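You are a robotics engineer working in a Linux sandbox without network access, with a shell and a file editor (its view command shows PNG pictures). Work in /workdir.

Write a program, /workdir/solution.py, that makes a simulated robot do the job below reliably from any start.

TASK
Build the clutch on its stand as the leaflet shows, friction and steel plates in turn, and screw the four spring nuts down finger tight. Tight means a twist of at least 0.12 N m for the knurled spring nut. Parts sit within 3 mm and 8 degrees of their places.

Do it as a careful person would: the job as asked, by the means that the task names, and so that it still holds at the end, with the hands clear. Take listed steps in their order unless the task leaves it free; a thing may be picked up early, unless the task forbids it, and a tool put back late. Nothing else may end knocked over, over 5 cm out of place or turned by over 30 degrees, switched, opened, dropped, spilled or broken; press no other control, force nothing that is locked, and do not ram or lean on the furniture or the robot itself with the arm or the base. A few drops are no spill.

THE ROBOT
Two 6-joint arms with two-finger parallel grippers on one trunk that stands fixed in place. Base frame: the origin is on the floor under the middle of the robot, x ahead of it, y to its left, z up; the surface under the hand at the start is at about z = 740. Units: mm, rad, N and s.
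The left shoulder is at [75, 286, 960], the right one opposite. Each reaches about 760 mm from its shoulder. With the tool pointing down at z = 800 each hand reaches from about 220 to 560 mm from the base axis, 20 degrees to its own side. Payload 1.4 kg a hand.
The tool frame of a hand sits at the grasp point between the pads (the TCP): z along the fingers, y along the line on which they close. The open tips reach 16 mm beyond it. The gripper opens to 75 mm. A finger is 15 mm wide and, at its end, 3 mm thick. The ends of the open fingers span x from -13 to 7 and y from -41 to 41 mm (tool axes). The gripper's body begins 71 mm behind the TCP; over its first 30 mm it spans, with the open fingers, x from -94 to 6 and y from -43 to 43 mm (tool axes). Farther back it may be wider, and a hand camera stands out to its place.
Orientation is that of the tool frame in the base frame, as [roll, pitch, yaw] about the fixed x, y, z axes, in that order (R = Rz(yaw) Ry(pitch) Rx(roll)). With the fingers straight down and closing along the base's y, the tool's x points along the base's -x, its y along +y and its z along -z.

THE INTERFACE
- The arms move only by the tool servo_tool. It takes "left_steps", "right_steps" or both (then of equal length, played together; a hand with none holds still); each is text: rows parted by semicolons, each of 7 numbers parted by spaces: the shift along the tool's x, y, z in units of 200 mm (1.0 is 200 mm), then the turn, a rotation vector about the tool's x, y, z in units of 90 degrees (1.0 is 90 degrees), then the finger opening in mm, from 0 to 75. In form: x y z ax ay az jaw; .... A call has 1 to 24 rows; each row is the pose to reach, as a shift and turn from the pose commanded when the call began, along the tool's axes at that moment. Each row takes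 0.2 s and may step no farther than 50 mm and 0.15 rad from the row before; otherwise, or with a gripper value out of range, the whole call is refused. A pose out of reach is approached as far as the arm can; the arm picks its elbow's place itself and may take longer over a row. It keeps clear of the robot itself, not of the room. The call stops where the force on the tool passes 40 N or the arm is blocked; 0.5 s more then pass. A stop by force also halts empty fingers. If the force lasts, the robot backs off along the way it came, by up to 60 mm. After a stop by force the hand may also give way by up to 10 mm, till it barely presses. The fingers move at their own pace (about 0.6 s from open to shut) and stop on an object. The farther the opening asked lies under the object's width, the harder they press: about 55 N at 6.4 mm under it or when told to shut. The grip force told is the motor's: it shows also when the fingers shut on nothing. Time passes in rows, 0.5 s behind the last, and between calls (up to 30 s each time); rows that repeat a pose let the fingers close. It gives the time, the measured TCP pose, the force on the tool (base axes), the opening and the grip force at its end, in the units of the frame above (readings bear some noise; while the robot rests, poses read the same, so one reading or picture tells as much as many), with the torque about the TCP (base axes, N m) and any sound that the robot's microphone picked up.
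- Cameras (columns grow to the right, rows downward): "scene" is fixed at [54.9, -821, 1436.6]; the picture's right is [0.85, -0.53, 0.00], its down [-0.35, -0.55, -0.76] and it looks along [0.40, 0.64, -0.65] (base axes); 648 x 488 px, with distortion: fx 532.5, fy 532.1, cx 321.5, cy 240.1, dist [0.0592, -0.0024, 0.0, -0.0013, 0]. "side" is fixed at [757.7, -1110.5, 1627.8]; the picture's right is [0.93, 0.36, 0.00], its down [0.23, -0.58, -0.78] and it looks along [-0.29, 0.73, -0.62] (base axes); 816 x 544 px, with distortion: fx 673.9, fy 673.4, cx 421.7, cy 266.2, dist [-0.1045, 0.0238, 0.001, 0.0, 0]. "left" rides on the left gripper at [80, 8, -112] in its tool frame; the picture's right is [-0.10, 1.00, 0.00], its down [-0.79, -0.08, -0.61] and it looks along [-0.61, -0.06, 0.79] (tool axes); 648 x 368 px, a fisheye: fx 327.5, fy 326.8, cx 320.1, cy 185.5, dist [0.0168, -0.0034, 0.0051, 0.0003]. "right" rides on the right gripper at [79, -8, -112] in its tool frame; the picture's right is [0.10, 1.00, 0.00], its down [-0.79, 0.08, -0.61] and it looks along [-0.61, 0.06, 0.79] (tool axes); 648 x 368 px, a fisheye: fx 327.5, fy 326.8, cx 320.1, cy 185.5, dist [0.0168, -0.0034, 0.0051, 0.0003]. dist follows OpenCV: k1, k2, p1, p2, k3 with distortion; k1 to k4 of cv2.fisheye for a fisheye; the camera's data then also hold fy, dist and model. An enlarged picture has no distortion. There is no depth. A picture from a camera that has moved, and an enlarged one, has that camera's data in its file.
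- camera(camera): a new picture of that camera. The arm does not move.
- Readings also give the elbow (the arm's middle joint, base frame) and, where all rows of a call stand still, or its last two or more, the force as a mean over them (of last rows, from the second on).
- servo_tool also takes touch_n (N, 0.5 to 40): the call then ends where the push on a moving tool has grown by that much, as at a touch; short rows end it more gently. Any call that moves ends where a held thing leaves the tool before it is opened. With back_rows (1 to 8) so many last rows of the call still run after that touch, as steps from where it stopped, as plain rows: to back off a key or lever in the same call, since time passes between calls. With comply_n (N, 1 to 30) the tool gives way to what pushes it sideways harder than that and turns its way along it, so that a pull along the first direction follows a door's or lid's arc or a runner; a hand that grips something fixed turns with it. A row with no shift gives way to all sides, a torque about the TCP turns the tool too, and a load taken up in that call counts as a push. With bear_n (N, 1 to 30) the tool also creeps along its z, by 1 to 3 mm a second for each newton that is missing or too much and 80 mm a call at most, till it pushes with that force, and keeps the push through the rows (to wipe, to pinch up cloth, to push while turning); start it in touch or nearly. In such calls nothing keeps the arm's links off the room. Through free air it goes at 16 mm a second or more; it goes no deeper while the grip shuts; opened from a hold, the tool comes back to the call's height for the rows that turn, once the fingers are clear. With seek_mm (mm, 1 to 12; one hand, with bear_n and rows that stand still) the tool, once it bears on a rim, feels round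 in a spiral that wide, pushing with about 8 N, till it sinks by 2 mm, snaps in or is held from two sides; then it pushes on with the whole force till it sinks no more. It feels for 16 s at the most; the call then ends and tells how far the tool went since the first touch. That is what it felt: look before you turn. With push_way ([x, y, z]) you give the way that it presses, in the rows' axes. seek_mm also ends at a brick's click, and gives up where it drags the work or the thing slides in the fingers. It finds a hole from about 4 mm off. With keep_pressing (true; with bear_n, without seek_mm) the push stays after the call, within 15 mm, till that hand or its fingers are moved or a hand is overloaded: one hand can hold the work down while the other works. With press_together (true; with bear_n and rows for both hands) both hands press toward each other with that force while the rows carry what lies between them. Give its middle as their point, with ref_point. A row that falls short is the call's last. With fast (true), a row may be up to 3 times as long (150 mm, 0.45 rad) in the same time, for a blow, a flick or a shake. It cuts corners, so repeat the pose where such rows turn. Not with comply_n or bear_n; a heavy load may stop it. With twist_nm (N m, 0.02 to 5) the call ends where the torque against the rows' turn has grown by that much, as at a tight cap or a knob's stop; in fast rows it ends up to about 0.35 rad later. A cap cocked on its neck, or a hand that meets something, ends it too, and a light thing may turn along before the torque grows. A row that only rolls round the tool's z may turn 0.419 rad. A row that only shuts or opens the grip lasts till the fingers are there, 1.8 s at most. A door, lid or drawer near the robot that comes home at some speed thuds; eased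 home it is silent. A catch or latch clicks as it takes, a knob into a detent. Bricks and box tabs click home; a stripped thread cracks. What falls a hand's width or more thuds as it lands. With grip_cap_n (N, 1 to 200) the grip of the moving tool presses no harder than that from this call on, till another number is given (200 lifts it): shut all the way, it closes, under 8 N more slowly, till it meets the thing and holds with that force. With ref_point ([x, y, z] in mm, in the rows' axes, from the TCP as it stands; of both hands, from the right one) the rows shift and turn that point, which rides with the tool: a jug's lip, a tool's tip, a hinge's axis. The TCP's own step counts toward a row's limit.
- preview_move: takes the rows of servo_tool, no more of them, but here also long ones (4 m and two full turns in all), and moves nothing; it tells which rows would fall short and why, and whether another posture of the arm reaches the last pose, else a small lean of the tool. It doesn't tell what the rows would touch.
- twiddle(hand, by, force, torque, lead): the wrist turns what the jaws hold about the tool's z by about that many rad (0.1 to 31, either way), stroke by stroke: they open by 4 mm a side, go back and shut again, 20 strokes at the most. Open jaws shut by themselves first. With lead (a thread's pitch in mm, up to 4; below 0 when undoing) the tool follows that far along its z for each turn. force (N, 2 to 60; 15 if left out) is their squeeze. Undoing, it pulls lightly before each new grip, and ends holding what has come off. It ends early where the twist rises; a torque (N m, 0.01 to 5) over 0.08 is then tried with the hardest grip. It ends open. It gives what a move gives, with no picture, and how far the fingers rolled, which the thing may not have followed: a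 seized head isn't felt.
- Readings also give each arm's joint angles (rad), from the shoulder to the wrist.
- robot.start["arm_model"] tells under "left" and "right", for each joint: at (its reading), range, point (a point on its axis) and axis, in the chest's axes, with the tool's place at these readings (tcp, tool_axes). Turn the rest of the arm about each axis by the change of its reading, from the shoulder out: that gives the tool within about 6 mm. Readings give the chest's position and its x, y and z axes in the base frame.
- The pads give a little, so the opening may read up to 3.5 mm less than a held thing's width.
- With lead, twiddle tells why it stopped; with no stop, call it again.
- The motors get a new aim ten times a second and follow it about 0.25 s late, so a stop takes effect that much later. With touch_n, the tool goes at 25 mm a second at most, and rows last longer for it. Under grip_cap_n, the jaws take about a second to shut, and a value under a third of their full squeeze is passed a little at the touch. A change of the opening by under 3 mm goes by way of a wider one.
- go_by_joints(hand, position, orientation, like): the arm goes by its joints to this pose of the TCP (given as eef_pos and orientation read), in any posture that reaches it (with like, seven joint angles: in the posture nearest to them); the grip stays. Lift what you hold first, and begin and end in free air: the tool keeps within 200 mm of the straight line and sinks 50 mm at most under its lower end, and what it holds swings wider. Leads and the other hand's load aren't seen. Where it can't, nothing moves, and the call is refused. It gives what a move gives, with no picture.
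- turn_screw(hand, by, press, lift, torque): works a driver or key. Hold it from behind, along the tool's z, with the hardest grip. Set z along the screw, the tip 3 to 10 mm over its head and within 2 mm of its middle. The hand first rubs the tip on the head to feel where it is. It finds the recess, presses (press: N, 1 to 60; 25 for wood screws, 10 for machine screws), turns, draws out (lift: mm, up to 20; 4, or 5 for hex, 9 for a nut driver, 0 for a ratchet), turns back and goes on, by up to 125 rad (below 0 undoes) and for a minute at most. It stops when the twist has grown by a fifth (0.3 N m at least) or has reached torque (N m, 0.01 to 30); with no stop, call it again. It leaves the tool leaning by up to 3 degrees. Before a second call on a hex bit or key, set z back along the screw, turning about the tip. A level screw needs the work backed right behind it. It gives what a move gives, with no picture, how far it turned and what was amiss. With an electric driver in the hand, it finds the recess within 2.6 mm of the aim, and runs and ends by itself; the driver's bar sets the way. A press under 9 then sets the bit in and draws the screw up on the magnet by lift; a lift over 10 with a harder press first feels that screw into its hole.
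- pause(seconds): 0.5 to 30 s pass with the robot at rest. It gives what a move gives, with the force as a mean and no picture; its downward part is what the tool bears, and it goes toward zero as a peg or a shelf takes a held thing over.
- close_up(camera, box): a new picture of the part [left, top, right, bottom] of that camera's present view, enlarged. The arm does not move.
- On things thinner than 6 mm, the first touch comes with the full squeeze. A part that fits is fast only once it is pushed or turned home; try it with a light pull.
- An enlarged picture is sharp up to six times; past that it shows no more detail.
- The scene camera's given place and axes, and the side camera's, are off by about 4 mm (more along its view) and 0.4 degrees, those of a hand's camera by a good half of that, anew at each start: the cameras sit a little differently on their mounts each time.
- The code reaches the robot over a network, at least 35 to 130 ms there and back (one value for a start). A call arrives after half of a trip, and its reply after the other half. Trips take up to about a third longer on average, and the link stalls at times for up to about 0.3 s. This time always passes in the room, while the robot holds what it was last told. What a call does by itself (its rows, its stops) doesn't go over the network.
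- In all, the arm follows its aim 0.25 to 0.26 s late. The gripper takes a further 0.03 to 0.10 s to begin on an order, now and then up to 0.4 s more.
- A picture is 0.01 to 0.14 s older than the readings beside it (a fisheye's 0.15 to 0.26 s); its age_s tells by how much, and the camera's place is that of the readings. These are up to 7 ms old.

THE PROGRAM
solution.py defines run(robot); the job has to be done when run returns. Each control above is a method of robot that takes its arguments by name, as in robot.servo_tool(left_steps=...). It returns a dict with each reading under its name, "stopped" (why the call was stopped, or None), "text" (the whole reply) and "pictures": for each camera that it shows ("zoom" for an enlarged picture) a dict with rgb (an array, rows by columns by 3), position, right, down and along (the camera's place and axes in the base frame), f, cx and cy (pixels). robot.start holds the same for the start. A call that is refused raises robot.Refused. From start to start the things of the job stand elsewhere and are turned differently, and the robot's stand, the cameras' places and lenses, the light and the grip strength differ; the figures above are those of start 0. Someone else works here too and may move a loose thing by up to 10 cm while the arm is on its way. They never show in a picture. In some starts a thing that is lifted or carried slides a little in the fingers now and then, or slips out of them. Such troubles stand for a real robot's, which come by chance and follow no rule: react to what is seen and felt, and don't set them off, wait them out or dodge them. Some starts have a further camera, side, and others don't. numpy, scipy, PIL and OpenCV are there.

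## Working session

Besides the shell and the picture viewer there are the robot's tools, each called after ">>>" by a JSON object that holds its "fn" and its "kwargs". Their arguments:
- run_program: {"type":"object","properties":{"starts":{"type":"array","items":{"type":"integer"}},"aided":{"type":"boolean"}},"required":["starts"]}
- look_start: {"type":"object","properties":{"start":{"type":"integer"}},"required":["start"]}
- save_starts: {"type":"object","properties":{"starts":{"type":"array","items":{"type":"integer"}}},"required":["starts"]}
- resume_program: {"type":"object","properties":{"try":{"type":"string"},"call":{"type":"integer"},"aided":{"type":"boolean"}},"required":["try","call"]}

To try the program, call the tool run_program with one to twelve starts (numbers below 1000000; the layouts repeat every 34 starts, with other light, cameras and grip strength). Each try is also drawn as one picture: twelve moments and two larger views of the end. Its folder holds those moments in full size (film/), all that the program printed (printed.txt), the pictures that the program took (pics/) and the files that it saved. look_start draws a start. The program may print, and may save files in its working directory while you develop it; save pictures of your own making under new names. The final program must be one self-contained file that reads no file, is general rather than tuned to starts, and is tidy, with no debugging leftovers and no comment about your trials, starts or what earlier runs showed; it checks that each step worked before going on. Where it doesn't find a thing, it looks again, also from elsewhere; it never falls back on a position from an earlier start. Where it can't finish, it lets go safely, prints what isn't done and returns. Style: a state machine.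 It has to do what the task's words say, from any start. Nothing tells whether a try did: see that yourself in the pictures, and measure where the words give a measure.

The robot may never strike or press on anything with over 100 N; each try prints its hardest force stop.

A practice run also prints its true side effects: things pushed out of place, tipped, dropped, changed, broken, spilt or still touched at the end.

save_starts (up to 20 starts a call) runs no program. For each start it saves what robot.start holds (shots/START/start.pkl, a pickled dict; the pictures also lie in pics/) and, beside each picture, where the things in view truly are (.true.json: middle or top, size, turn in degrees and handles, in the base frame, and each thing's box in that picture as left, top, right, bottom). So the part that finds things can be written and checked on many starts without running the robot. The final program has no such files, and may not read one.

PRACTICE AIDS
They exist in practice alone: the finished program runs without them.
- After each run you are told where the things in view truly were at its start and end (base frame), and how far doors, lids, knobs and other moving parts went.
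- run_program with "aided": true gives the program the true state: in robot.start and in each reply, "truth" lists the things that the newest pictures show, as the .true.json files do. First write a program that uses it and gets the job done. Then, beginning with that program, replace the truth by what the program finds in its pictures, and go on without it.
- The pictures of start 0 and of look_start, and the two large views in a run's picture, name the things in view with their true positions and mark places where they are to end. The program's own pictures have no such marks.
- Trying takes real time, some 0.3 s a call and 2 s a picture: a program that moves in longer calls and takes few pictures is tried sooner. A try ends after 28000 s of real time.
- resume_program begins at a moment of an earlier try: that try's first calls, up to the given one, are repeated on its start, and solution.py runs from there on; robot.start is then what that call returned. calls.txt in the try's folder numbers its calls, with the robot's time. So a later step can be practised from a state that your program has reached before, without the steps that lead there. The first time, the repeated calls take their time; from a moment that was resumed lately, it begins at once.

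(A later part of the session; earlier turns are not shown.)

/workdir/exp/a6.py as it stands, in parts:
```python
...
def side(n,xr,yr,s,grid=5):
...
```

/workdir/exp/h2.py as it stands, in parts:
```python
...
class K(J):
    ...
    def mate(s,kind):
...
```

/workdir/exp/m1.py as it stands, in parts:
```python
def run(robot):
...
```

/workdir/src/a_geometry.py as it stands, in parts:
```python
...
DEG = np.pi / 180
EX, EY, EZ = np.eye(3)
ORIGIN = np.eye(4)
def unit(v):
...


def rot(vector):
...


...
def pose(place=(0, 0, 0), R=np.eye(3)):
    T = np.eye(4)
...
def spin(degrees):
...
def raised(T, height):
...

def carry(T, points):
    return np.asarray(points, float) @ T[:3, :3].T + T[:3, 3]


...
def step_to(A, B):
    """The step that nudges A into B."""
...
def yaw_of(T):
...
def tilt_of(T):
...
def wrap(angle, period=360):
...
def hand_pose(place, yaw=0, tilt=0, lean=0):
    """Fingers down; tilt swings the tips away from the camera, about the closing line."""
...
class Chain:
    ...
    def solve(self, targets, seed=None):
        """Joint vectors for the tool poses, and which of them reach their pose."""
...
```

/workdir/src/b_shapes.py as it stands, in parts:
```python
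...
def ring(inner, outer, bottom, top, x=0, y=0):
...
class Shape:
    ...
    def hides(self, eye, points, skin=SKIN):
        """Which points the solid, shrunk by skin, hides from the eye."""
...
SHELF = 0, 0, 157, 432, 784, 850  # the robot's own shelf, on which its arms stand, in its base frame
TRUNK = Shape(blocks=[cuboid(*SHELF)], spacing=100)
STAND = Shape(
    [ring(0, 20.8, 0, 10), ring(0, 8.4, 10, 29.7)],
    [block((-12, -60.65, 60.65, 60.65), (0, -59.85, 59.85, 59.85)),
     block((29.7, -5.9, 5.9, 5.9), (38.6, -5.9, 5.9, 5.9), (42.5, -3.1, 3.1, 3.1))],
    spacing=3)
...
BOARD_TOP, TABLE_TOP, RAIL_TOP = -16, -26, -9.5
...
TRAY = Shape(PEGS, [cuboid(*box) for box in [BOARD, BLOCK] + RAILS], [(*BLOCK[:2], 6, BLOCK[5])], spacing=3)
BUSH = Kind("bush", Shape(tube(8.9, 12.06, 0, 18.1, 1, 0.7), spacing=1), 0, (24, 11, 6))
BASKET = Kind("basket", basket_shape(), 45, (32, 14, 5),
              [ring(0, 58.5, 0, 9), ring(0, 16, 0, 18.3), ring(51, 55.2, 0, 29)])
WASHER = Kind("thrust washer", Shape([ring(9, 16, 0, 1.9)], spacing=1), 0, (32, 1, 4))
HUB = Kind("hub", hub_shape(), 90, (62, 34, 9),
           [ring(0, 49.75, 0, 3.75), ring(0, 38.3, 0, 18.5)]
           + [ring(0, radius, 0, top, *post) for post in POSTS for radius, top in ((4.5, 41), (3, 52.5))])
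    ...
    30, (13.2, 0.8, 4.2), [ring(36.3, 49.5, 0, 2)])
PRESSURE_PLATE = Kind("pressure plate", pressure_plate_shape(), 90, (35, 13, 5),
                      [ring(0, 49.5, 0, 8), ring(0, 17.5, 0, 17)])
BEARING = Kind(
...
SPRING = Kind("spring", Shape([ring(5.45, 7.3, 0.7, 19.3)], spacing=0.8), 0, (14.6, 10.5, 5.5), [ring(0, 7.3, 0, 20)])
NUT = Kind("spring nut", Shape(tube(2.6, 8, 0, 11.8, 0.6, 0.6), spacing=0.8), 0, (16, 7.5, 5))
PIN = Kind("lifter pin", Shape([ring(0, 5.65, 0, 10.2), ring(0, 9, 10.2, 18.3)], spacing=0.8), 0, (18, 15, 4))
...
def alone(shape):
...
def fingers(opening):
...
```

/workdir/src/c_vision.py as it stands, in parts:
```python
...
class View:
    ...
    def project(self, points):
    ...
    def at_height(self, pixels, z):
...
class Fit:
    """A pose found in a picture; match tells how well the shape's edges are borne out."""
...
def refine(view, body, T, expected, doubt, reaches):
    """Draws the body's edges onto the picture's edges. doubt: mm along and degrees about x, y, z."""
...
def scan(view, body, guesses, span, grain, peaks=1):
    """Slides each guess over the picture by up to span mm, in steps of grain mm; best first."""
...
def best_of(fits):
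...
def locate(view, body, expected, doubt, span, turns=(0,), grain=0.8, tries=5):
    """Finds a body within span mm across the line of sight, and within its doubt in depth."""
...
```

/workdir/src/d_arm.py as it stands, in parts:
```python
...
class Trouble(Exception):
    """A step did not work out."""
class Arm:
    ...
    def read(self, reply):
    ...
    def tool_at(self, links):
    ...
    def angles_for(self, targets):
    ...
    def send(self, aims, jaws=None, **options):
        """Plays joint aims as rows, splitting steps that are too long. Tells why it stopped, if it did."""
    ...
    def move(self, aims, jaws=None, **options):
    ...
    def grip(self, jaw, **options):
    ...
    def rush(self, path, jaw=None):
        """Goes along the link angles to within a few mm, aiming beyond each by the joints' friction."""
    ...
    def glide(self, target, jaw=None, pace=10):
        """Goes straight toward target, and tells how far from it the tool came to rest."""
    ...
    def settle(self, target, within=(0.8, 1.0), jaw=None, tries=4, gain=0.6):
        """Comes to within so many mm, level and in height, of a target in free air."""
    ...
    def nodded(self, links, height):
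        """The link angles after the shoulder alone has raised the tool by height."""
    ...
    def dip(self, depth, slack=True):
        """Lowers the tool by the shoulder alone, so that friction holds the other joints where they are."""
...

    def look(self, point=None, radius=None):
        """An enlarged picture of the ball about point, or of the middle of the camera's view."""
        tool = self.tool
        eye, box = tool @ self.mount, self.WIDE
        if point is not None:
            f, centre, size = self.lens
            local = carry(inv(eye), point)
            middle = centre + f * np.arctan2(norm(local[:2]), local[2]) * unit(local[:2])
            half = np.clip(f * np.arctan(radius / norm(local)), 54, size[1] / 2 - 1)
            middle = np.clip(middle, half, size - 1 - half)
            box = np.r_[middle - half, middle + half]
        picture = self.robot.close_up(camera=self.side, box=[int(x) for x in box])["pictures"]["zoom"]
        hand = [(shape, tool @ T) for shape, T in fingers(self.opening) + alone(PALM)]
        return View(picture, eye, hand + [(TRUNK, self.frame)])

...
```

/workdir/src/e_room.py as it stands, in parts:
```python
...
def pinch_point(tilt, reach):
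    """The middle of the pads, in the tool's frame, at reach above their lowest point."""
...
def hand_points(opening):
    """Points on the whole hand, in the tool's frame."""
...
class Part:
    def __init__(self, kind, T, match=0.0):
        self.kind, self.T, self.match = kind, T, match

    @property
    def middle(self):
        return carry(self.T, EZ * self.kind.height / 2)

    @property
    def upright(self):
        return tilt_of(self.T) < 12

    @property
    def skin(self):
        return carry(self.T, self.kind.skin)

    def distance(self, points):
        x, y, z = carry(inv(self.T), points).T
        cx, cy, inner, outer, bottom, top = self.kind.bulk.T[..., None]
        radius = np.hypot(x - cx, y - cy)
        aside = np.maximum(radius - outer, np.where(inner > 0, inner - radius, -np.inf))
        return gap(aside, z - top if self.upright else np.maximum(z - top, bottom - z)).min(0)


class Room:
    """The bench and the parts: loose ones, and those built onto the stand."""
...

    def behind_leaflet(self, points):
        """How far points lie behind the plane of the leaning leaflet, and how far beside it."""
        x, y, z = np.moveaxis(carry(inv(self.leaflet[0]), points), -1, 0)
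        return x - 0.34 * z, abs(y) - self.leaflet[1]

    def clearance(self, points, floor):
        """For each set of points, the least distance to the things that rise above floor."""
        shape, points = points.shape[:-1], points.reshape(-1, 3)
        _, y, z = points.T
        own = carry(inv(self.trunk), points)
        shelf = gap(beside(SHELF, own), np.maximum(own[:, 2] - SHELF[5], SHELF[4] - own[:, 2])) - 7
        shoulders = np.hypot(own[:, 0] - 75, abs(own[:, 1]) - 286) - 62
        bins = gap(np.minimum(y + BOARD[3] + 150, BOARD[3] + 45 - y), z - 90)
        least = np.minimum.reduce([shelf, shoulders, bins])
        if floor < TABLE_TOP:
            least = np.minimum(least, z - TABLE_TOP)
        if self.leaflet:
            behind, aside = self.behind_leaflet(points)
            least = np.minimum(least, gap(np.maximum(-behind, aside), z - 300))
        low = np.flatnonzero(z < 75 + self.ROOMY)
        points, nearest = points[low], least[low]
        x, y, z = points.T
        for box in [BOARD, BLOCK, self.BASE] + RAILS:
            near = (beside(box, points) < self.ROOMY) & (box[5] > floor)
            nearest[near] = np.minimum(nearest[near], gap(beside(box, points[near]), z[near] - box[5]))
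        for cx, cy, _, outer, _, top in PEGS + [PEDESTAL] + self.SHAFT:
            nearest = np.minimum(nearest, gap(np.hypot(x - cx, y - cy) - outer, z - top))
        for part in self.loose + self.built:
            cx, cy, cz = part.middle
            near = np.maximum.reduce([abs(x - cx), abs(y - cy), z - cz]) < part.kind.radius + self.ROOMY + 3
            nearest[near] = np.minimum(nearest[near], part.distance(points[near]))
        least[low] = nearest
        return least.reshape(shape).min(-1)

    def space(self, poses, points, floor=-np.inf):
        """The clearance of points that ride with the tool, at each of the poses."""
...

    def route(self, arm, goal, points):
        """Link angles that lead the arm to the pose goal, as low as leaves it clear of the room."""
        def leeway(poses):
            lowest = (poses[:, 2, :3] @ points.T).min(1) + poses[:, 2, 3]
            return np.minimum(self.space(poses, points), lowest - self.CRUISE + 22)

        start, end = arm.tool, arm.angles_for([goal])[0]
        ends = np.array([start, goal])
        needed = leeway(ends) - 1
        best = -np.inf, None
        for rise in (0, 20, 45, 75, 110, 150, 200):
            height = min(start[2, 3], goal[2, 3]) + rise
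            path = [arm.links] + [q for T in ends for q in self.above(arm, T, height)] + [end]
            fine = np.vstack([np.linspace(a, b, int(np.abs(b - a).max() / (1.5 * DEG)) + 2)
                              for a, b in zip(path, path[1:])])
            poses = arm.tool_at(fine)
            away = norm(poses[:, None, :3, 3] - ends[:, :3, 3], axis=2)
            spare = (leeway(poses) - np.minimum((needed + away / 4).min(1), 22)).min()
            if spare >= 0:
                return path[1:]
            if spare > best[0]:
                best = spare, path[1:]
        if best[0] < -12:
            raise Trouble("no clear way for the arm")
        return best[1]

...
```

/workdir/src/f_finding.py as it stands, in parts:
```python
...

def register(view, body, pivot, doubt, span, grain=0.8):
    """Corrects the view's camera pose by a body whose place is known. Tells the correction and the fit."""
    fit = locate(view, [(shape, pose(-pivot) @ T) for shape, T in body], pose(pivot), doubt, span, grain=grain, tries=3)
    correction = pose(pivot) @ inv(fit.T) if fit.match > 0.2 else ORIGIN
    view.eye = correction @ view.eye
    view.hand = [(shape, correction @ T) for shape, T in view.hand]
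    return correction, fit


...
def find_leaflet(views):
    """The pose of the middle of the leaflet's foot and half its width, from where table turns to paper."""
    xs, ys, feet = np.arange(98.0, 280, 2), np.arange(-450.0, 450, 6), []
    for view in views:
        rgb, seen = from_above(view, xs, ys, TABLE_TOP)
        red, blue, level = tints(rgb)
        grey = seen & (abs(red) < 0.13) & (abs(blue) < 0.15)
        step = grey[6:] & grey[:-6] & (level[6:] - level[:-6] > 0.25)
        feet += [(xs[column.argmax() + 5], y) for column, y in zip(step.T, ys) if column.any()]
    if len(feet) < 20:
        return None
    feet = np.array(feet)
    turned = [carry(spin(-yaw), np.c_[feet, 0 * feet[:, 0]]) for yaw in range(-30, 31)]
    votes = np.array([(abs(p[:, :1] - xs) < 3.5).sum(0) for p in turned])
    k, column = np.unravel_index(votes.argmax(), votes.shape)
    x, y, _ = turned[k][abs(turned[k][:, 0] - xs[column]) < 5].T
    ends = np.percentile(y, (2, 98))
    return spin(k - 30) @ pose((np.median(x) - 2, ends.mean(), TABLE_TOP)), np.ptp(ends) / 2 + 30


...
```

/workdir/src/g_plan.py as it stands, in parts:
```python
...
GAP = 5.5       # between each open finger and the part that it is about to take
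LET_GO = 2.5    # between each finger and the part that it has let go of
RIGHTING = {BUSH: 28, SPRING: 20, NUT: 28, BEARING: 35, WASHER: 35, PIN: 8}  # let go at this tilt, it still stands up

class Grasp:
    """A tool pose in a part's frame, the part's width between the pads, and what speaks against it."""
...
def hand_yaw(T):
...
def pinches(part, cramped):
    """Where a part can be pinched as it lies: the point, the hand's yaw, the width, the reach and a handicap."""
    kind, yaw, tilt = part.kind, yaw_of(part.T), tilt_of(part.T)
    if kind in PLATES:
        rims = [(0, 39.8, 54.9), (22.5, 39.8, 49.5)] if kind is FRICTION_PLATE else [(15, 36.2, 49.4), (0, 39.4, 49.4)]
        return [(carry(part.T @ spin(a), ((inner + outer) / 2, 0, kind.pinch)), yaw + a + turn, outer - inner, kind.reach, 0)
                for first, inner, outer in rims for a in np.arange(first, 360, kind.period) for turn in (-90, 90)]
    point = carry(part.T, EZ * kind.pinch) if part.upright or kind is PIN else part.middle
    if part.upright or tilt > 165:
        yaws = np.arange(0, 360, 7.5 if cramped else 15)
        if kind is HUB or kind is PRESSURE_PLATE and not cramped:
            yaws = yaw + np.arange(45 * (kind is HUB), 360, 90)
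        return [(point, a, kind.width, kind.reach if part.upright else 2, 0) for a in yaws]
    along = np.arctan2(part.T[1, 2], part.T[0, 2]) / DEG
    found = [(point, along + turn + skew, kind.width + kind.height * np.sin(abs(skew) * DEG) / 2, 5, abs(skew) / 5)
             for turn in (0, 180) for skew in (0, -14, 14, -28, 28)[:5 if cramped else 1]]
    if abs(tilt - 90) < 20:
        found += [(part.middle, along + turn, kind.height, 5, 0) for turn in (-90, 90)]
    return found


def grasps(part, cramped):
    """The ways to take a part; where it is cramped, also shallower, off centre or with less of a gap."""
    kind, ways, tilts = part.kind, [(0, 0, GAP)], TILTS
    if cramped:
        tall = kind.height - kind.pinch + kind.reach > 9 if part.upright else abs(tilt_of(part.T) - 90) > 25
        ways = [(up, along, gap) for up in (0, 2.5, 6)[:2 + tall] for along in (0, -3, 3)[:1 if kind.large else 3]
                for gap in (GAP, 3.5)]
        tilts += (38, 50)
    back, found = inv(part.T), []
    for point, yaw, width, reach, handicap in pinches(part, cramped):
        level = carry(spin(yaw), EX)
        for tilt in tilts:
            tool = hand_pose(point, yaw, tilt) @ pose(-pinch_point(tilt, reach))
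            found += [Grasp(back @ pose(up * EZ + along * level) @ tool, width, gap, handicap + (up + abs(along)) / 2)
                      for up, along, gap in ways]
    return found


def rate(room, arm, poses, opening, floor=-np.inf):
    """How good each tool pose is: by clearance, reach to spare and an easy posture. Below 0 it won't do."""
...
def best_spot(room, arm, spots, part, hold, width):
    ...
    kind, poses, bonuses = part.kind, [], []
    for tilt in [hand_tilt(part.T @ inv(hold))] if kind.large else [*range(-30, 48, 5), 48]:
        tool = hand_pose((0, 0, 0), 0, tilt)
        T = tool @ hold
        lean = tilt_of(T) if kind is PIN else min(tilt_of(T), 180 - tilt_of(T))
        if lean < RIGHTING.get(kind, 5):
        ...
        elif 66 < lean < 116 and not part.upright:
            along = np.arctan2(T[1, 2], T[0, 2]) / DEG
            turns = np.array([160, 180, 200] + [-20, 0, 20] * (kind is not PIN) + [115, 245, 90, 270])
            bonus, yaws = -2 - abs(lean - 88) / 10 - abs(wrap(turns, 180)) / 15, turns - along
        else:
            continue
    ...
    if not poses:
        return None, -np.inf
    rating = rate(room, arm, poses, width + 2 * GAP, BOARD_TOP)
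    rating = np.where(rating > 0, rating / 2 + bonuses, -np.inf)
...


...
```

```bash
cd /workdir; python3 - <<'E'
def sub(f,a,b):
    s=open(f).read(); assert a in s,(f,a); open(f,'w').write(s.replace(a,b))
sub('src/b_shapes.py','''45, (32, 14, 5),
              [ring(0, 58.5, 0, 9),''','''45, (32, 15, 4.5),
              [ring(0, 58.5, 0, 6.5),''')
sub('src/b_shapes.py','''90, (35, 13, 5),
                      [ring(0, 49.5, 0, 8),''','''90, (35, 14.5, 4.5),
                      [ring(0, 49.5, 0, 6),''')
sub('src/e_room.py',"np.maximum(own[:, 2] - SHELF[5], SHELF[4] - own[:, 2])) - 7","own[:, 2] - SHELF[5]) - 7")
sub('src/e_room.py','''    @property
    def skin(self):''','''    @property
    def heading(self):
        """The yaw of the axis of a part that lies or leans."""
        return np.arctan2(self.T[1, 2], self.T[0, 2]) / DEG

    @property
    def on_stand(self):
        return norm(self.middle[:2]) < 58 and self.skin[:, 2].min() > 6

    @property
    def skin(self):''')
sub('src/e_room.py','''    def behind_leaflet(''','''    @property
    def top(self):
        return max([self.SHAFT[1][5]] + [part.skin[:, 2].max() for part in self.built] + [
            part.T[2, 3] + part.kind.height for part in self.built])

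    @property
    def assembly(self):
        return alone(STAND) + [(part.kind.shape, part.T) for part in self.built]

    def behind_leaflet(''')
sub('src/e_room.py','''        return max([self.SHAFT[1][5]] + [part.skin[:, 2].max() for part in self.built] + [
            part.T[2, 3] + part.kind.height for part in self.built])''','''        return max([self.SHAFT[1][5]] + [part.T[2, 3] + part.kind.height for part in self.built])''')
sub('src/e_room.py','''    def route(self''','''    def in_sight(self, eye, point):
        """Whether nothing that is tall stands between the eye and the point."""
        line = point + np.arange(60, max(norm(eye - point), 61), 10)[:, None] * unit(eye - point)
        return self.clearance(line[None], BOARD_TOP)[0] > 0

    def route(self''')
sub('src/a_geometry.py','''def carry(T, points):''','''def turned(T, degrees, centre):
    """T turned about the upright line through centre."""
    return pose(centre) @ spin(degrees) @ pose(-centre) @ T


def carry(T, points):''')
sub('src/f_finding.py','''    turned = [carry(spin(-yaw), np.c_[feet, 0 * feet[:, 0]]) for yaw in range(-30, 31)]
    votes = np.array([(abs(p[:, :1] - xs) < 3.5).sum(0) for p in turned])''','''    lines = [carry(spin(-yaw), np.c_[feet, 0 * feet[:, 0]]) for yaw in range(-30, 31)]
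    votes = np.array([(abs(p[:, :1] - xs) < 3.5).sum(0) for p in lines])''')
sub('src/f_finding.py',"turned[k][abs(turned[k][:, 0]","lines[k][abs(lines[k][:, 0]")
sub('src/f_finding.py',"def register(view, body, pivot, doubt, span, grain=0.8):","def register(view, body, pivot, doubt, span, grain=0.8, least=0.2):")
sub('src/f_finding.py',"if fit.match > 0.2 else ORIGIN","if fit.match > least else ORIGIN")
sub('src/g_plan.py','''    along = np.arctan2(part.T[1, 2], part.T[0, 2]) / DEG
    found = [(point, along + turn + skew, kind.width + kind.height * np.sin(abs(skew) * DEG) / 2, 5, abs(skew) / 5)
''','''    found = [(point, part.heading + turn + skew, kind.width, 5, abs(skew))
''')
sub('src/g_plan.py',"(part.middle, along + turn, kind.height, 5, 0)","(part.middle, part.heading + turn, kind.height, 5, 0)")
sub('src/g_plan.py',"the width, the reach and a handicap.","the width, the reach and the skew.")
sub('src/g_plan.py',"reach, handicap in pinches","reach, skew in pinches")
sub('src/g_plan.py','''            found += [Grasp(back @ pose(up * EZ + along * level) @ tool, width, gap, handicap + (up + abs(along)) / 2)
                      for up, along, gap in ways]''','''            found += [Grasp(back @ pose(up * EZ + along * level) @ tool, width, gap + skew / 14,
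                            skew / 5 + (up + abs(along)) / 2) for up, along, gap in ways]''')
sub('src/g_plan.py','''            along = np.arctan2(T[1, 2], T[0, 2]) / DEG
''','')
sub('src/g_plan.py',"turns - along","turns - Part(kind, T).heading")
sub('src/g_plan.py',"rate(room, arm, poses, width + 2 * GAP, BOARD_TOP)","rate(room, arm, poses, width + 2 * WIDE_GAP, BOARD_TOP)")
sub('src/g_plan.py','''LET_GO = 2.5    # between each finger and the part that it has let go of
''','''LET_GO = 2.5    # between each finger and a part that it has fitted
WIDE_GAP = 8    # between each finger and a part that it has set down
''')
s=open('src/g_plan.py').read()
s+='''

def nut_pose(post, yaw, tilt):
    """The tool pose whose pads cover a nut over all of its way down the stud at post."""
    return hand_pose((*post[:2], 69), yaw, tilt) @ pose(-pinch_point(tilt, 5))


def sweep(room, arm, post, tilt):
    """The first and the last yaw of the longest clockwise turn that the hand can make about a nut."""
    yaws = arm.bearing(post) + np.arange(75, -76, -7.5)
    good = rate(room, arm, [nut_pose(post, yaw, tilt) for yaw in yaws], NUT.width + 9) > 9
    runs = [(a, b) for a in range(len(yaws)) for b in range(a, len(yaws)) if good[a:b + 1].all()]
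    return yaws[list(max(runs, key=lambda run: run[1] - run[0], default=(10, 10)))]
'''
open('src/g_plan.py','w').write(s)
sub('src/d_arm.py','''    def look(self''','''    def sink(self, height):
        """Dips the tool to a height, or till it rests on something. Tells how far above that height it is."""
        self.dip(self.tool[2, 3] - height + 0.5)
        if self.tool[2, 3] > height + 1:
            self.dip(min(self.tool[2, 3] - height + 0.5, 4), False)
        return self.tool[2, 3] - height

    def ease(self):
        """Stops pressing down, and leaves the tool where it is."""
        self.aim_at = None

    def arc(self, start, centre, angle, pace):
        """Joint aims that swing the tool from start about the upright line through centre, pace degrees a row."""
        angles = np.linspace(0, angle, max(int(np.ceil(abs(angle) / pace)), 1) + 1)
        path = self.angles_for([turned(start, a, centre) for a in angles])
        return list(path + np.clip(np.gradient(path, axis=0) / (0.4 * DEG), -1, 1) * self.FRICTION)

    def look(self''')
sub('src/d_arm.py','''    def ease(self):
        """Stops pressing down, and leaves the tool where it is."""
        self.aim_at = None
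''','''    def ease(self):
        """Takes the shoulder's push off what the tool rests on, without raising the tool."""
        aim = self.aim.copy()
        aim[1] = min(aim[1], self.q[1] + self.sag[1] + self.FRICTION[1] / 2)
        self.move([aim] * 2)
''')
E
cat > src/h_rig.py <<'E'


# ---------------------------------------------------------------------------
# The two arms in the room: getting about, and learning how the arms sit.
# ---------------------------------------------------------------------------

class Rig:
    """One arm works while the other is parked at its side."""

    SIGHT = np.array([-np.sin(22 * DEG), 0, np.cos(22 * DEG)])  # the camera's clearest way past the fingertips
    PARKING = {"left": hand_pose((250, 420, 1010), 30), "right": hand_pose((200, -560, 1000), -60)}

    def __init__(self, robot):
        self.robot = robot
        self.arms = self.right, self.left = Arm(robot, "right"), Arm(robot, "left")
        self.arm = self.right
        self.room = Room()
        self.room.trunk = self.arm.calibrated
        self.held = self.hold = None  # the part in the hand, and its pose in the tool's frame
        self.sightings = []

    @property
    def builder(self):
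        return min(self.arms, key=lambda arm: norm(arm.span(np.zeros(3))))

    def points(self, jaw=None):
        """Points on the hand and on what it holds."""
        points = hand_points(max(jaw or 0, self.arm.opening))
        return np.vstack([points, carry(self.hold, self.held.kind.skin)]) if self.held else points

    def go(self, goal, jaw=None):
        self.arm.rush(self.room.route(self.arm, goal, self.points(jaw)), jaw)

    def park(self):
        self.arm.frame = self.arm.calibrated
        self.go(self.arm.frame @ self.PARKING[self.arm.side])

    def use(self, arm):
        if arm is not self.arm:
            self.park()
            self.arm = arm

    def first_clear(self, poses, jaw=None, needed=10, point=None):
        """The first of the poses that is in reach and clear of the room; if may be, with the point in sight."""
        clear = []
        for T in np.array(poses)[self.arm.solve(poses)[1] > 0]:
            if self.room.space(T, self.points(jaw))[0] > needed:
                if point is None or self.room.in_sight((T @ self.arm.mount)[:3, 3], point):
                    return T
                clear.append(T)
        if not clear:
            raise Trouble("no clear pose is within reach")
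        return clear[0]

    def over(self, tool, height, jaw=None, needed=6, point=None):
        """A clear pose about that high over the tool pose, drawn back as far as reach demands."""
        back = carry(spin(self.arm.bearing(tool[:3, 3])), -EX)
        poses = [pose(height * more * (EZ + share * back)) @ tool
                 for more in (1, 1.4, 0.7) for share in (0, 0.3, -0.3, 0.6, 1)]
        return self.first_clear(poses, jaw, needed, point)

    def face(self, point, distance, yaw=None, tilt=5, jaw=None):
        """Brings the camera to look at a point from that far, about as yaw and tilt say."""
        self.arm.frame = self.arm.calibrated
        bearing = self.arm.bearing(point)
        yaw = bearing if yaw is None else yaw
        turns = wrap(bearing - yaw) * np.array([0, 0.3, 0.6, 1, 1, 1, 1, 1]) + [0, 0, 0, 0, -35, 35, -70, 70]
        stances = [(far, turn, more) for far in (1, 1.15, 0.88, 1.35) for turn in turns
                   for more in (0, 10, -10, 20, -20, 30, -30, 40) if -30 < tilt + more < 50]
        stances.sort(key=lambda stance: 6 * abs(stance[0] - 1) + abs(stance[1]) / 45 + abs(stance[2]) / 20)
        poses = [hand_pose(point, yaw + turn, tilt + more) @ pose(-self.arm.mount[:3, 3] - far * distance * self.SIGHT)
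                 for far, turn, more in stances]
        self.go(self.first_clear(poses, jaw, 12, point), jaw)

    def home(self, view, body, pivot, doubt, span, grain=0.8, least=0.2):
        """Corrects where the arm is thought to be, by a body in view whose place is known."""
        correction, fit = register(view, body, pivot, doubt, span, grain, least)
        self.arm.frame = correction @ self.arm.frame
        return fit.match > least

    def find_stand(self):
        """Looks over the bench for the stand's red base, and moves the frame of the work to it."""
        for x, y in ((0, 0), (0, -220), (0, 220), (-150, -110), (-150, 110), (140, 0)):
            self.face(np.array([x, y, 0.0]), 380)
            view = self.arm.look()
            red = view.rgb[..., 0] > 1.55 * view.rgb[..., 1:].max(2) + 5
            _, _, boxes, centres = cv2.connectedComponentsWithStats(red.astype(np.uint8))
            for k in np.argsort(-boxes[1:, 4])[:2] + 1:
                guess = pose(view.at_height(centres[k], 0)[0])
                fit = locate(view, alone(STAND), guess, [30, 30, 12, 6, 6, 20], 30, range(-40, 50, 10), 2.5, 8)
                if fit.match > 0.3 and fit.count > 150:
                    frame = inv(pose(fit.T[:3, 3]) @ spin(wrap(yaw_of(fit.T), 90))) @ self.arm.frame
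                    for arm in self.arms:
                        arm.frame = arm.calibrated = self.room.trunk = frame
                    return
        raise Trouble("the stand is not to be seen")

    def calibrate(self):
        """Views the stand from several postures, to learn how far the arm's links lie from their readings."""
        arm, origin = self.arm, np.zeros(3)
        stances = (0, 10, 0), (-35, 20, 10), (35, 20, -10), (0, -10, 0), (-50, 0, -15), (50, 0, 15), (0, 35, 0)
        for yaw, tilt, lean in stances:
            poses = np.array([hand_pose(origin, arm.bearing(origin) + yaw * k, tilt + more, lean * k) @ pose((x, 0, -z))
                              for more in (0, 10, 20) for k in (1, 0.6) for x, z in ((40, 135), (60, 190))])
            q, spare = arm.solve(poses)
            if spare.max() > 0:
                arm.rush([q[np.argmax(spare > 0)]])
                view = arm.look(10 * EZ, 125 if self.sighted(arm) < 2 else 100)
                rough = scan(view, alone(STAND), [spin(a) for a in (-6, 0, 6)], 70, 3, 2)[:3]
                fit = best_of(refine(view, alone(STAND), guess.T, guess.T, [20, 20, 20, 5, 5, 5],
                                     (24, 16, 10, 6, 3, 2, 2)) for guess in rough or [Fit(ORIGIN)])
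                if fit.match > 0.3:
                    self.sightings.append((arm, arm.links, inv(view.eye) @ fit.T, origin, 1))
                    self.adjust()
        if self.sighted(arm) < 2:
            raise Trouble("the %s camera does not see the stand well" % arm.side)

    def sighted(self, arm):
        return sum(sighting[0] is arm for sighting in self.sightings)

    def adjust(self):
        """Chooses the arms' errors and the stand's place so that all sightings of the bench agree.

        A sighting is an arm, its link angles, the stand's pose as its camera saw it, the point
        that was looked at, and a weight.
        """
        def frames(x):
            return [inv(pose(x[18:21]) @ spin(x[21])) @ pose(shift) for shift in (x[6:9], x[15:18])]

        def residuals(x):
            errors = [x[:18] / np.tile([1, 1, 1, 4, 4, 4, 3, 3, 3], 2)]
            for arm, frame, offsets in zip(self.arms, frames(x), (x[:6], x[9:15])):
                for hand, links, seen, pivot, weight in self.sightings:
                    if hand is arm:
                        T = frame @ arm.chain.tool(links + offsets * DEG) @ arm.mount @ seen @ pose(pivot)
                        errors.append(weight * step_to(pose(pivot), T) / np.repeat([2, 0.4 * DEG], 3))
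            return np.concatenate(errors)

        stand = inv(self.room.trunk)
        first = np.r_[self.right.offsets / DEG, 0, 0, 0, self.left.offsets / DEG, 0, 0, 0, stand[:3, 3], yaw_of(stand)]
        x = least_squares(residuals, first, loss="soft_l1", x_scale=1.0).x
        for arm, frame, offsets in zip(self.arms, frames(x), (x[:6], x[9:15])):
            arm.offsets, arm.frame, arm.calibrated = offsets * DEG, frame, frame
        self.room.trunk = inv(pose(x[18:21]) @ spin(x[21]))
E
cat > src/i_hand.py <<'E'


# ---------------------------------------------------------------------------
# Handiwork: taking a part, setting it down, bringing it over its place, and turning a nut.
# ---------------------------------------------------------------------------

class Fitter(Rig):
    LIGHT_GRIP = NUT.width - 2.5  # the pads slip on a nut that has come home
    CLEAR_OF_NUT = NUT.width + 9
    TWIST = 0.25                  # N m, about twice what counts as tight

    def __init__(self, robot):
        super().__init__(robot)
        self.width = 0  # of the held part, between the pads

    def home_on_part(self, part, doubt, span):
        """Whether the part is seen where it is thought to be, or can't be seen from here at all."""
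        view = self.arm.look(part.middle, part.kind.radius + span + 4)
        view.neighbours = self.room.assembly + alone(TRAY)
        hidden = TRUNK.hides(*np.split(carry(inv(self.arm.frame), [view.eye[:3, 3], part.middle]), 2))
        grain = 1 if part.kind.large else 0.5
        return hidden or self.home(view, [(part.kind.shape, part.T)], part.middle, doubt, span, grain)

    def take(self, part, grasp):
        """Closes in on the part by eye, grips it and lifts it."""
        arm, tool = self.arm, part.T @ grasp.local
        vantage = self.over(tool, 75 if part.kind.large else 45, grasp.opening, point=part.middle)
        self.go(vantage, grasp.opening)
        arm.settle(vantage, tries=1)
        if not self.home_on_part(part, [10, 10, 4, 1, 1, 6], 15):
            raise Trouble("the %s is not where it was" % part.kind.name)
        tips = carry(tool, hand_points(0))[:, 2].min()
        hover = raised(tool, np.clip(part.skin[:, 2].max() + 4 - tips, 7, 14))
        for _ in range(3):
            arm.settle(hover, (1.5, 2), tries=2)
            if not self.home_on_part(part, [3, 3, 2, 1, 1, 3], 5):
                raise Trouble("the %s has moved" % part.kind.name)
            if norm((arm.tool - hover)[:2, 3]) < 2.5:
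                break
        arm.settle(arm.tool_at(arm.nodded(arm.angles_for([tool])[0], 4)), (1.5, 1.5), tries=2)
        if arm.sink(tool[2, 3]) > 6.5:
            raise Trouble("the fingers do not get down beside the %s" % part.kind.name)
        arm.grip(max(0, grasp.width - 10))
        if not grasp.width - 4.5 < arm.opening < grasp.width + 4:
            arm.grip(grasp.opening)
            raise Trouble("the fingers missed the %s" % part.kind.name)
        if not part.upright:
            part.T = turned(part.T, wrap(hand_yaw(tool) - part.heading, 90), part.middle)
        self.room.loose.remove(part)
        self.held, self.hold, self.width = part, inv(arm.tool) @ part.T, grasp.width
        lifted = self.over(tool, 45, needed=-5)
        arm.rush(arm.line(lifted, 2))
        arm.glide(lifted)
        arm.sag = (arm.angles_for([lifted])[0] - arm.links) * part.kind.large
        self.see_hold()

    def holding(self):
        return self.held is not None and self.arm.opening > self.width - 5 and self.arm.squeeze > 8

    def see_hold(self):
        """Measures how the part sits between the fingers."""
        arm, kind = self.arm, self.held.kind
        if not self.holding():
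            raise Trouble("the %s has slipped out" % kind.name)
        self.held.T = arm.tool @ self.hold
        view, grain = arm.look(self.held.middle, kind.radius + 14), 1 if kind.large else 0.5
        lean = 1.5 if self.held.upright else 4
        fit = locate(view, alone(kind.shape), self.held.T, [3, 3, 3, lean, lean, 4], 4, grain=grain)
        if fit.match < 0.3:
            swings = [self.held.T @ inv(self.hold) @ pose(R=rot(EY * a * DEG)) @ self.hold for a in range(-24, 25, 8)]
            slid = best_of(locate(view, alone(kind.shape), T, [8, 8, 3, 5, 5, 5], 12, grain=grain) for T in swings)
            fit = slid if slid.match > 1.25 * fit.match else fit
        if fit.match < 0.15:
            raise Trouble("the %s is not to be seen in the hand" % kind.name)
        self.held.T, self.hold = fit.T, inv(arm.tool) @ fit.T

    def let_go(self, gap):
        self.arm.grip(self.width + 2 * gap)
        self.held, self.arm.sag = None, np.zeros(6)

    def set_down(self, spot):
        """Lowers the held part onto the board at the tool pose spot, and leaves it there."""
        arm, part = self.arm, self.held
        above = self.over(spot, 30)
        self.go(above)
        arm.settle(above, tries=1)
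        self.see_hold()
        arm.settle(arm.tool_at(arm.nodded(arm.angles_for([spot])[0], 8)), (3, 2), tries=2)
        arm.dip(6)
        while arm.tool[2, 3] > spot[2, 3] - 10 and arm.dip(3, False) > 1.2:
            pass
        arm.ease()
        part.T = arm.tool @ self.hold
        self.let_go(WIDE_GAP)
        lean = tilt_of(part.T) if part.kind is PIN else min(tilt_of(part.T), 180 - tilt_of(part.T))
        if lean < 45:
            part.T = pose((*part.middle[:2], BOARD_TOP)) @ spin(yaw_of(part.T))
        self.room.loose.append(part)
        arm.rush(arm.line(self.over(arm.tool, 35, needed=-5), 3))

    def see_site(self, doubt=(5, 5, 5, 1, 1, 1), radius=85, extra=()):
        """A picture of the clutch, by which the arm learns where it is."""
        view = self.arm.look(EZ * min(self.room.top - 15, 45), radius)
        if self.held:
            view.blockers.append((self.held.kind.shape, self.arm.tool @ self.hold))
        before = view.eye
        for span in (2 * doubt[0], 30):
            if self.home(view, self.room.assembly + list(extra), 25 * EZ, doubt, span, least=0.13):
                view.blockers = [(shape, view.eye @ inv(before) @ T) for shape, T in view.blockers]
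                return view
        raise Trouble("the clutch is not to be seen")

    def see_mate(self, view, mate):
        """Finds how a part has shifted and turned within its play. What rides on the hub goes with it."""
        built = self.room.built
        body = [part for part in built if part.kind is mate or mate is HUB and part.kind is NUT]
        view.neighbours = alone(STAND) + [(part.kind.shape, part.T) for part in built if part not in body]
        T = body[0].T
        shapes = [(part.kind.shape, inv(T) @ part.T) for part in body]
        fit = best_of(refine(view, shapes, T @ spin(turn), T, [0.5, 0.5, 0.1, 0.05, 0.05, 3], (6, 4, 2.5, 2))
                      for turn in ((0, -3, 3, -6, 6) if mate.period else (0,)))
        view.neighbours = []
        if fit.match > 0.2 and fit.count > 30:
            shift = pose((*fit.T[:2, 3], T[2, 3])) @ spin(yaw_of(fit.T)) @ inv(T)
            for part in built:
                if part in body or mate is HUB and part.kind in (PRESSURE_PLATE, SPRING):
                    part.T = shift @ part.T

    def line_up(self, goal, within):
        """Hovers so that a dip of the shoulder will bring the held part to the pose goal."""
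        arm, aims = self.arm, []
        for attempt in range(12):
            tool = goal @ inv(self.hold)
            aims.append(arm.nodded(arm.angles_for([tool])[0], 3.5))
            target = arm.tool_at(np.mean(aims[attempt > 1:][-3:] if attempt != 1 else aims[1:], axis=0))
            arm.settle(target, (1, 1.5), tries=1 if attempt else 3, gain=0.3 if attempt else 0.6)
            view = self.see_site((1.5, 1.5, 1, 0.3, 0.3, 0.5), 70 if self.held.kind.large else 60)
            if self.has_slid(view):
                self.see_hold()
                continue
            height = arm.tool[2, 3] - tool[2, 3]
            miss = (arm.tool_at(arm.nodded(arm.links, -height)) @ self.hold - goal)[:2, 3]
            if norm(miss) < within * max(1, 0.5 + attempt / 8) and height > 1:
                return
        raise Trouble("the %s does not come to rest over its place" % self.held.kind.name)

    def has_slid(self, view):
        if not self.holding():
            return True
        body, T = alone(self.held.kind.shape), self.arm.tool @ self.hold
        view.blockers = []
        stays = refine(view, body, T, T, [0.3] * 6, (2, 2))
        moves = locate(view, body, T, [3, 3, 1, 2, 2, 2], 5, tries=2)
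        return moves.match > 1.3 * stays.match and norm(np.diff(view.project([T[:3, 3], moves.T[:3, 3]]), axis=0)) > 4

    def stroke(self, start, post, angle, jaw, pace=17, **options):
        """Swings the open hand back to start, grips the nut, and turns it clockwise."""
        arm = self.arm
        back = arm.arc(turned(start, wrap(hand_yaw(arm.tool) - hand_yaw(start)), post), post,
                       wrap(hand_yaw(start) - hand_yaw(arm.tool)), 17)
        forth = arm.arc(start, post, -angle, pace)
        rest = (back[-1] + forth[0]) / 2
        aims = [arm.aim] + back[1:] + [rest, rest]
        jaws = [self.CLEAR_OF_NUT] * (len(aims) - 1) + [jaw]
        if options:
            arm.move(aims, jaws, fast=True)
            return arm.send(forth[1:] + forth[-1:], **options)
        return arm.move(aims + forth[1:] + forth[-1:], jaws + [jaw] * len(forth), fast=True)
E
```

```text
(no output)
```

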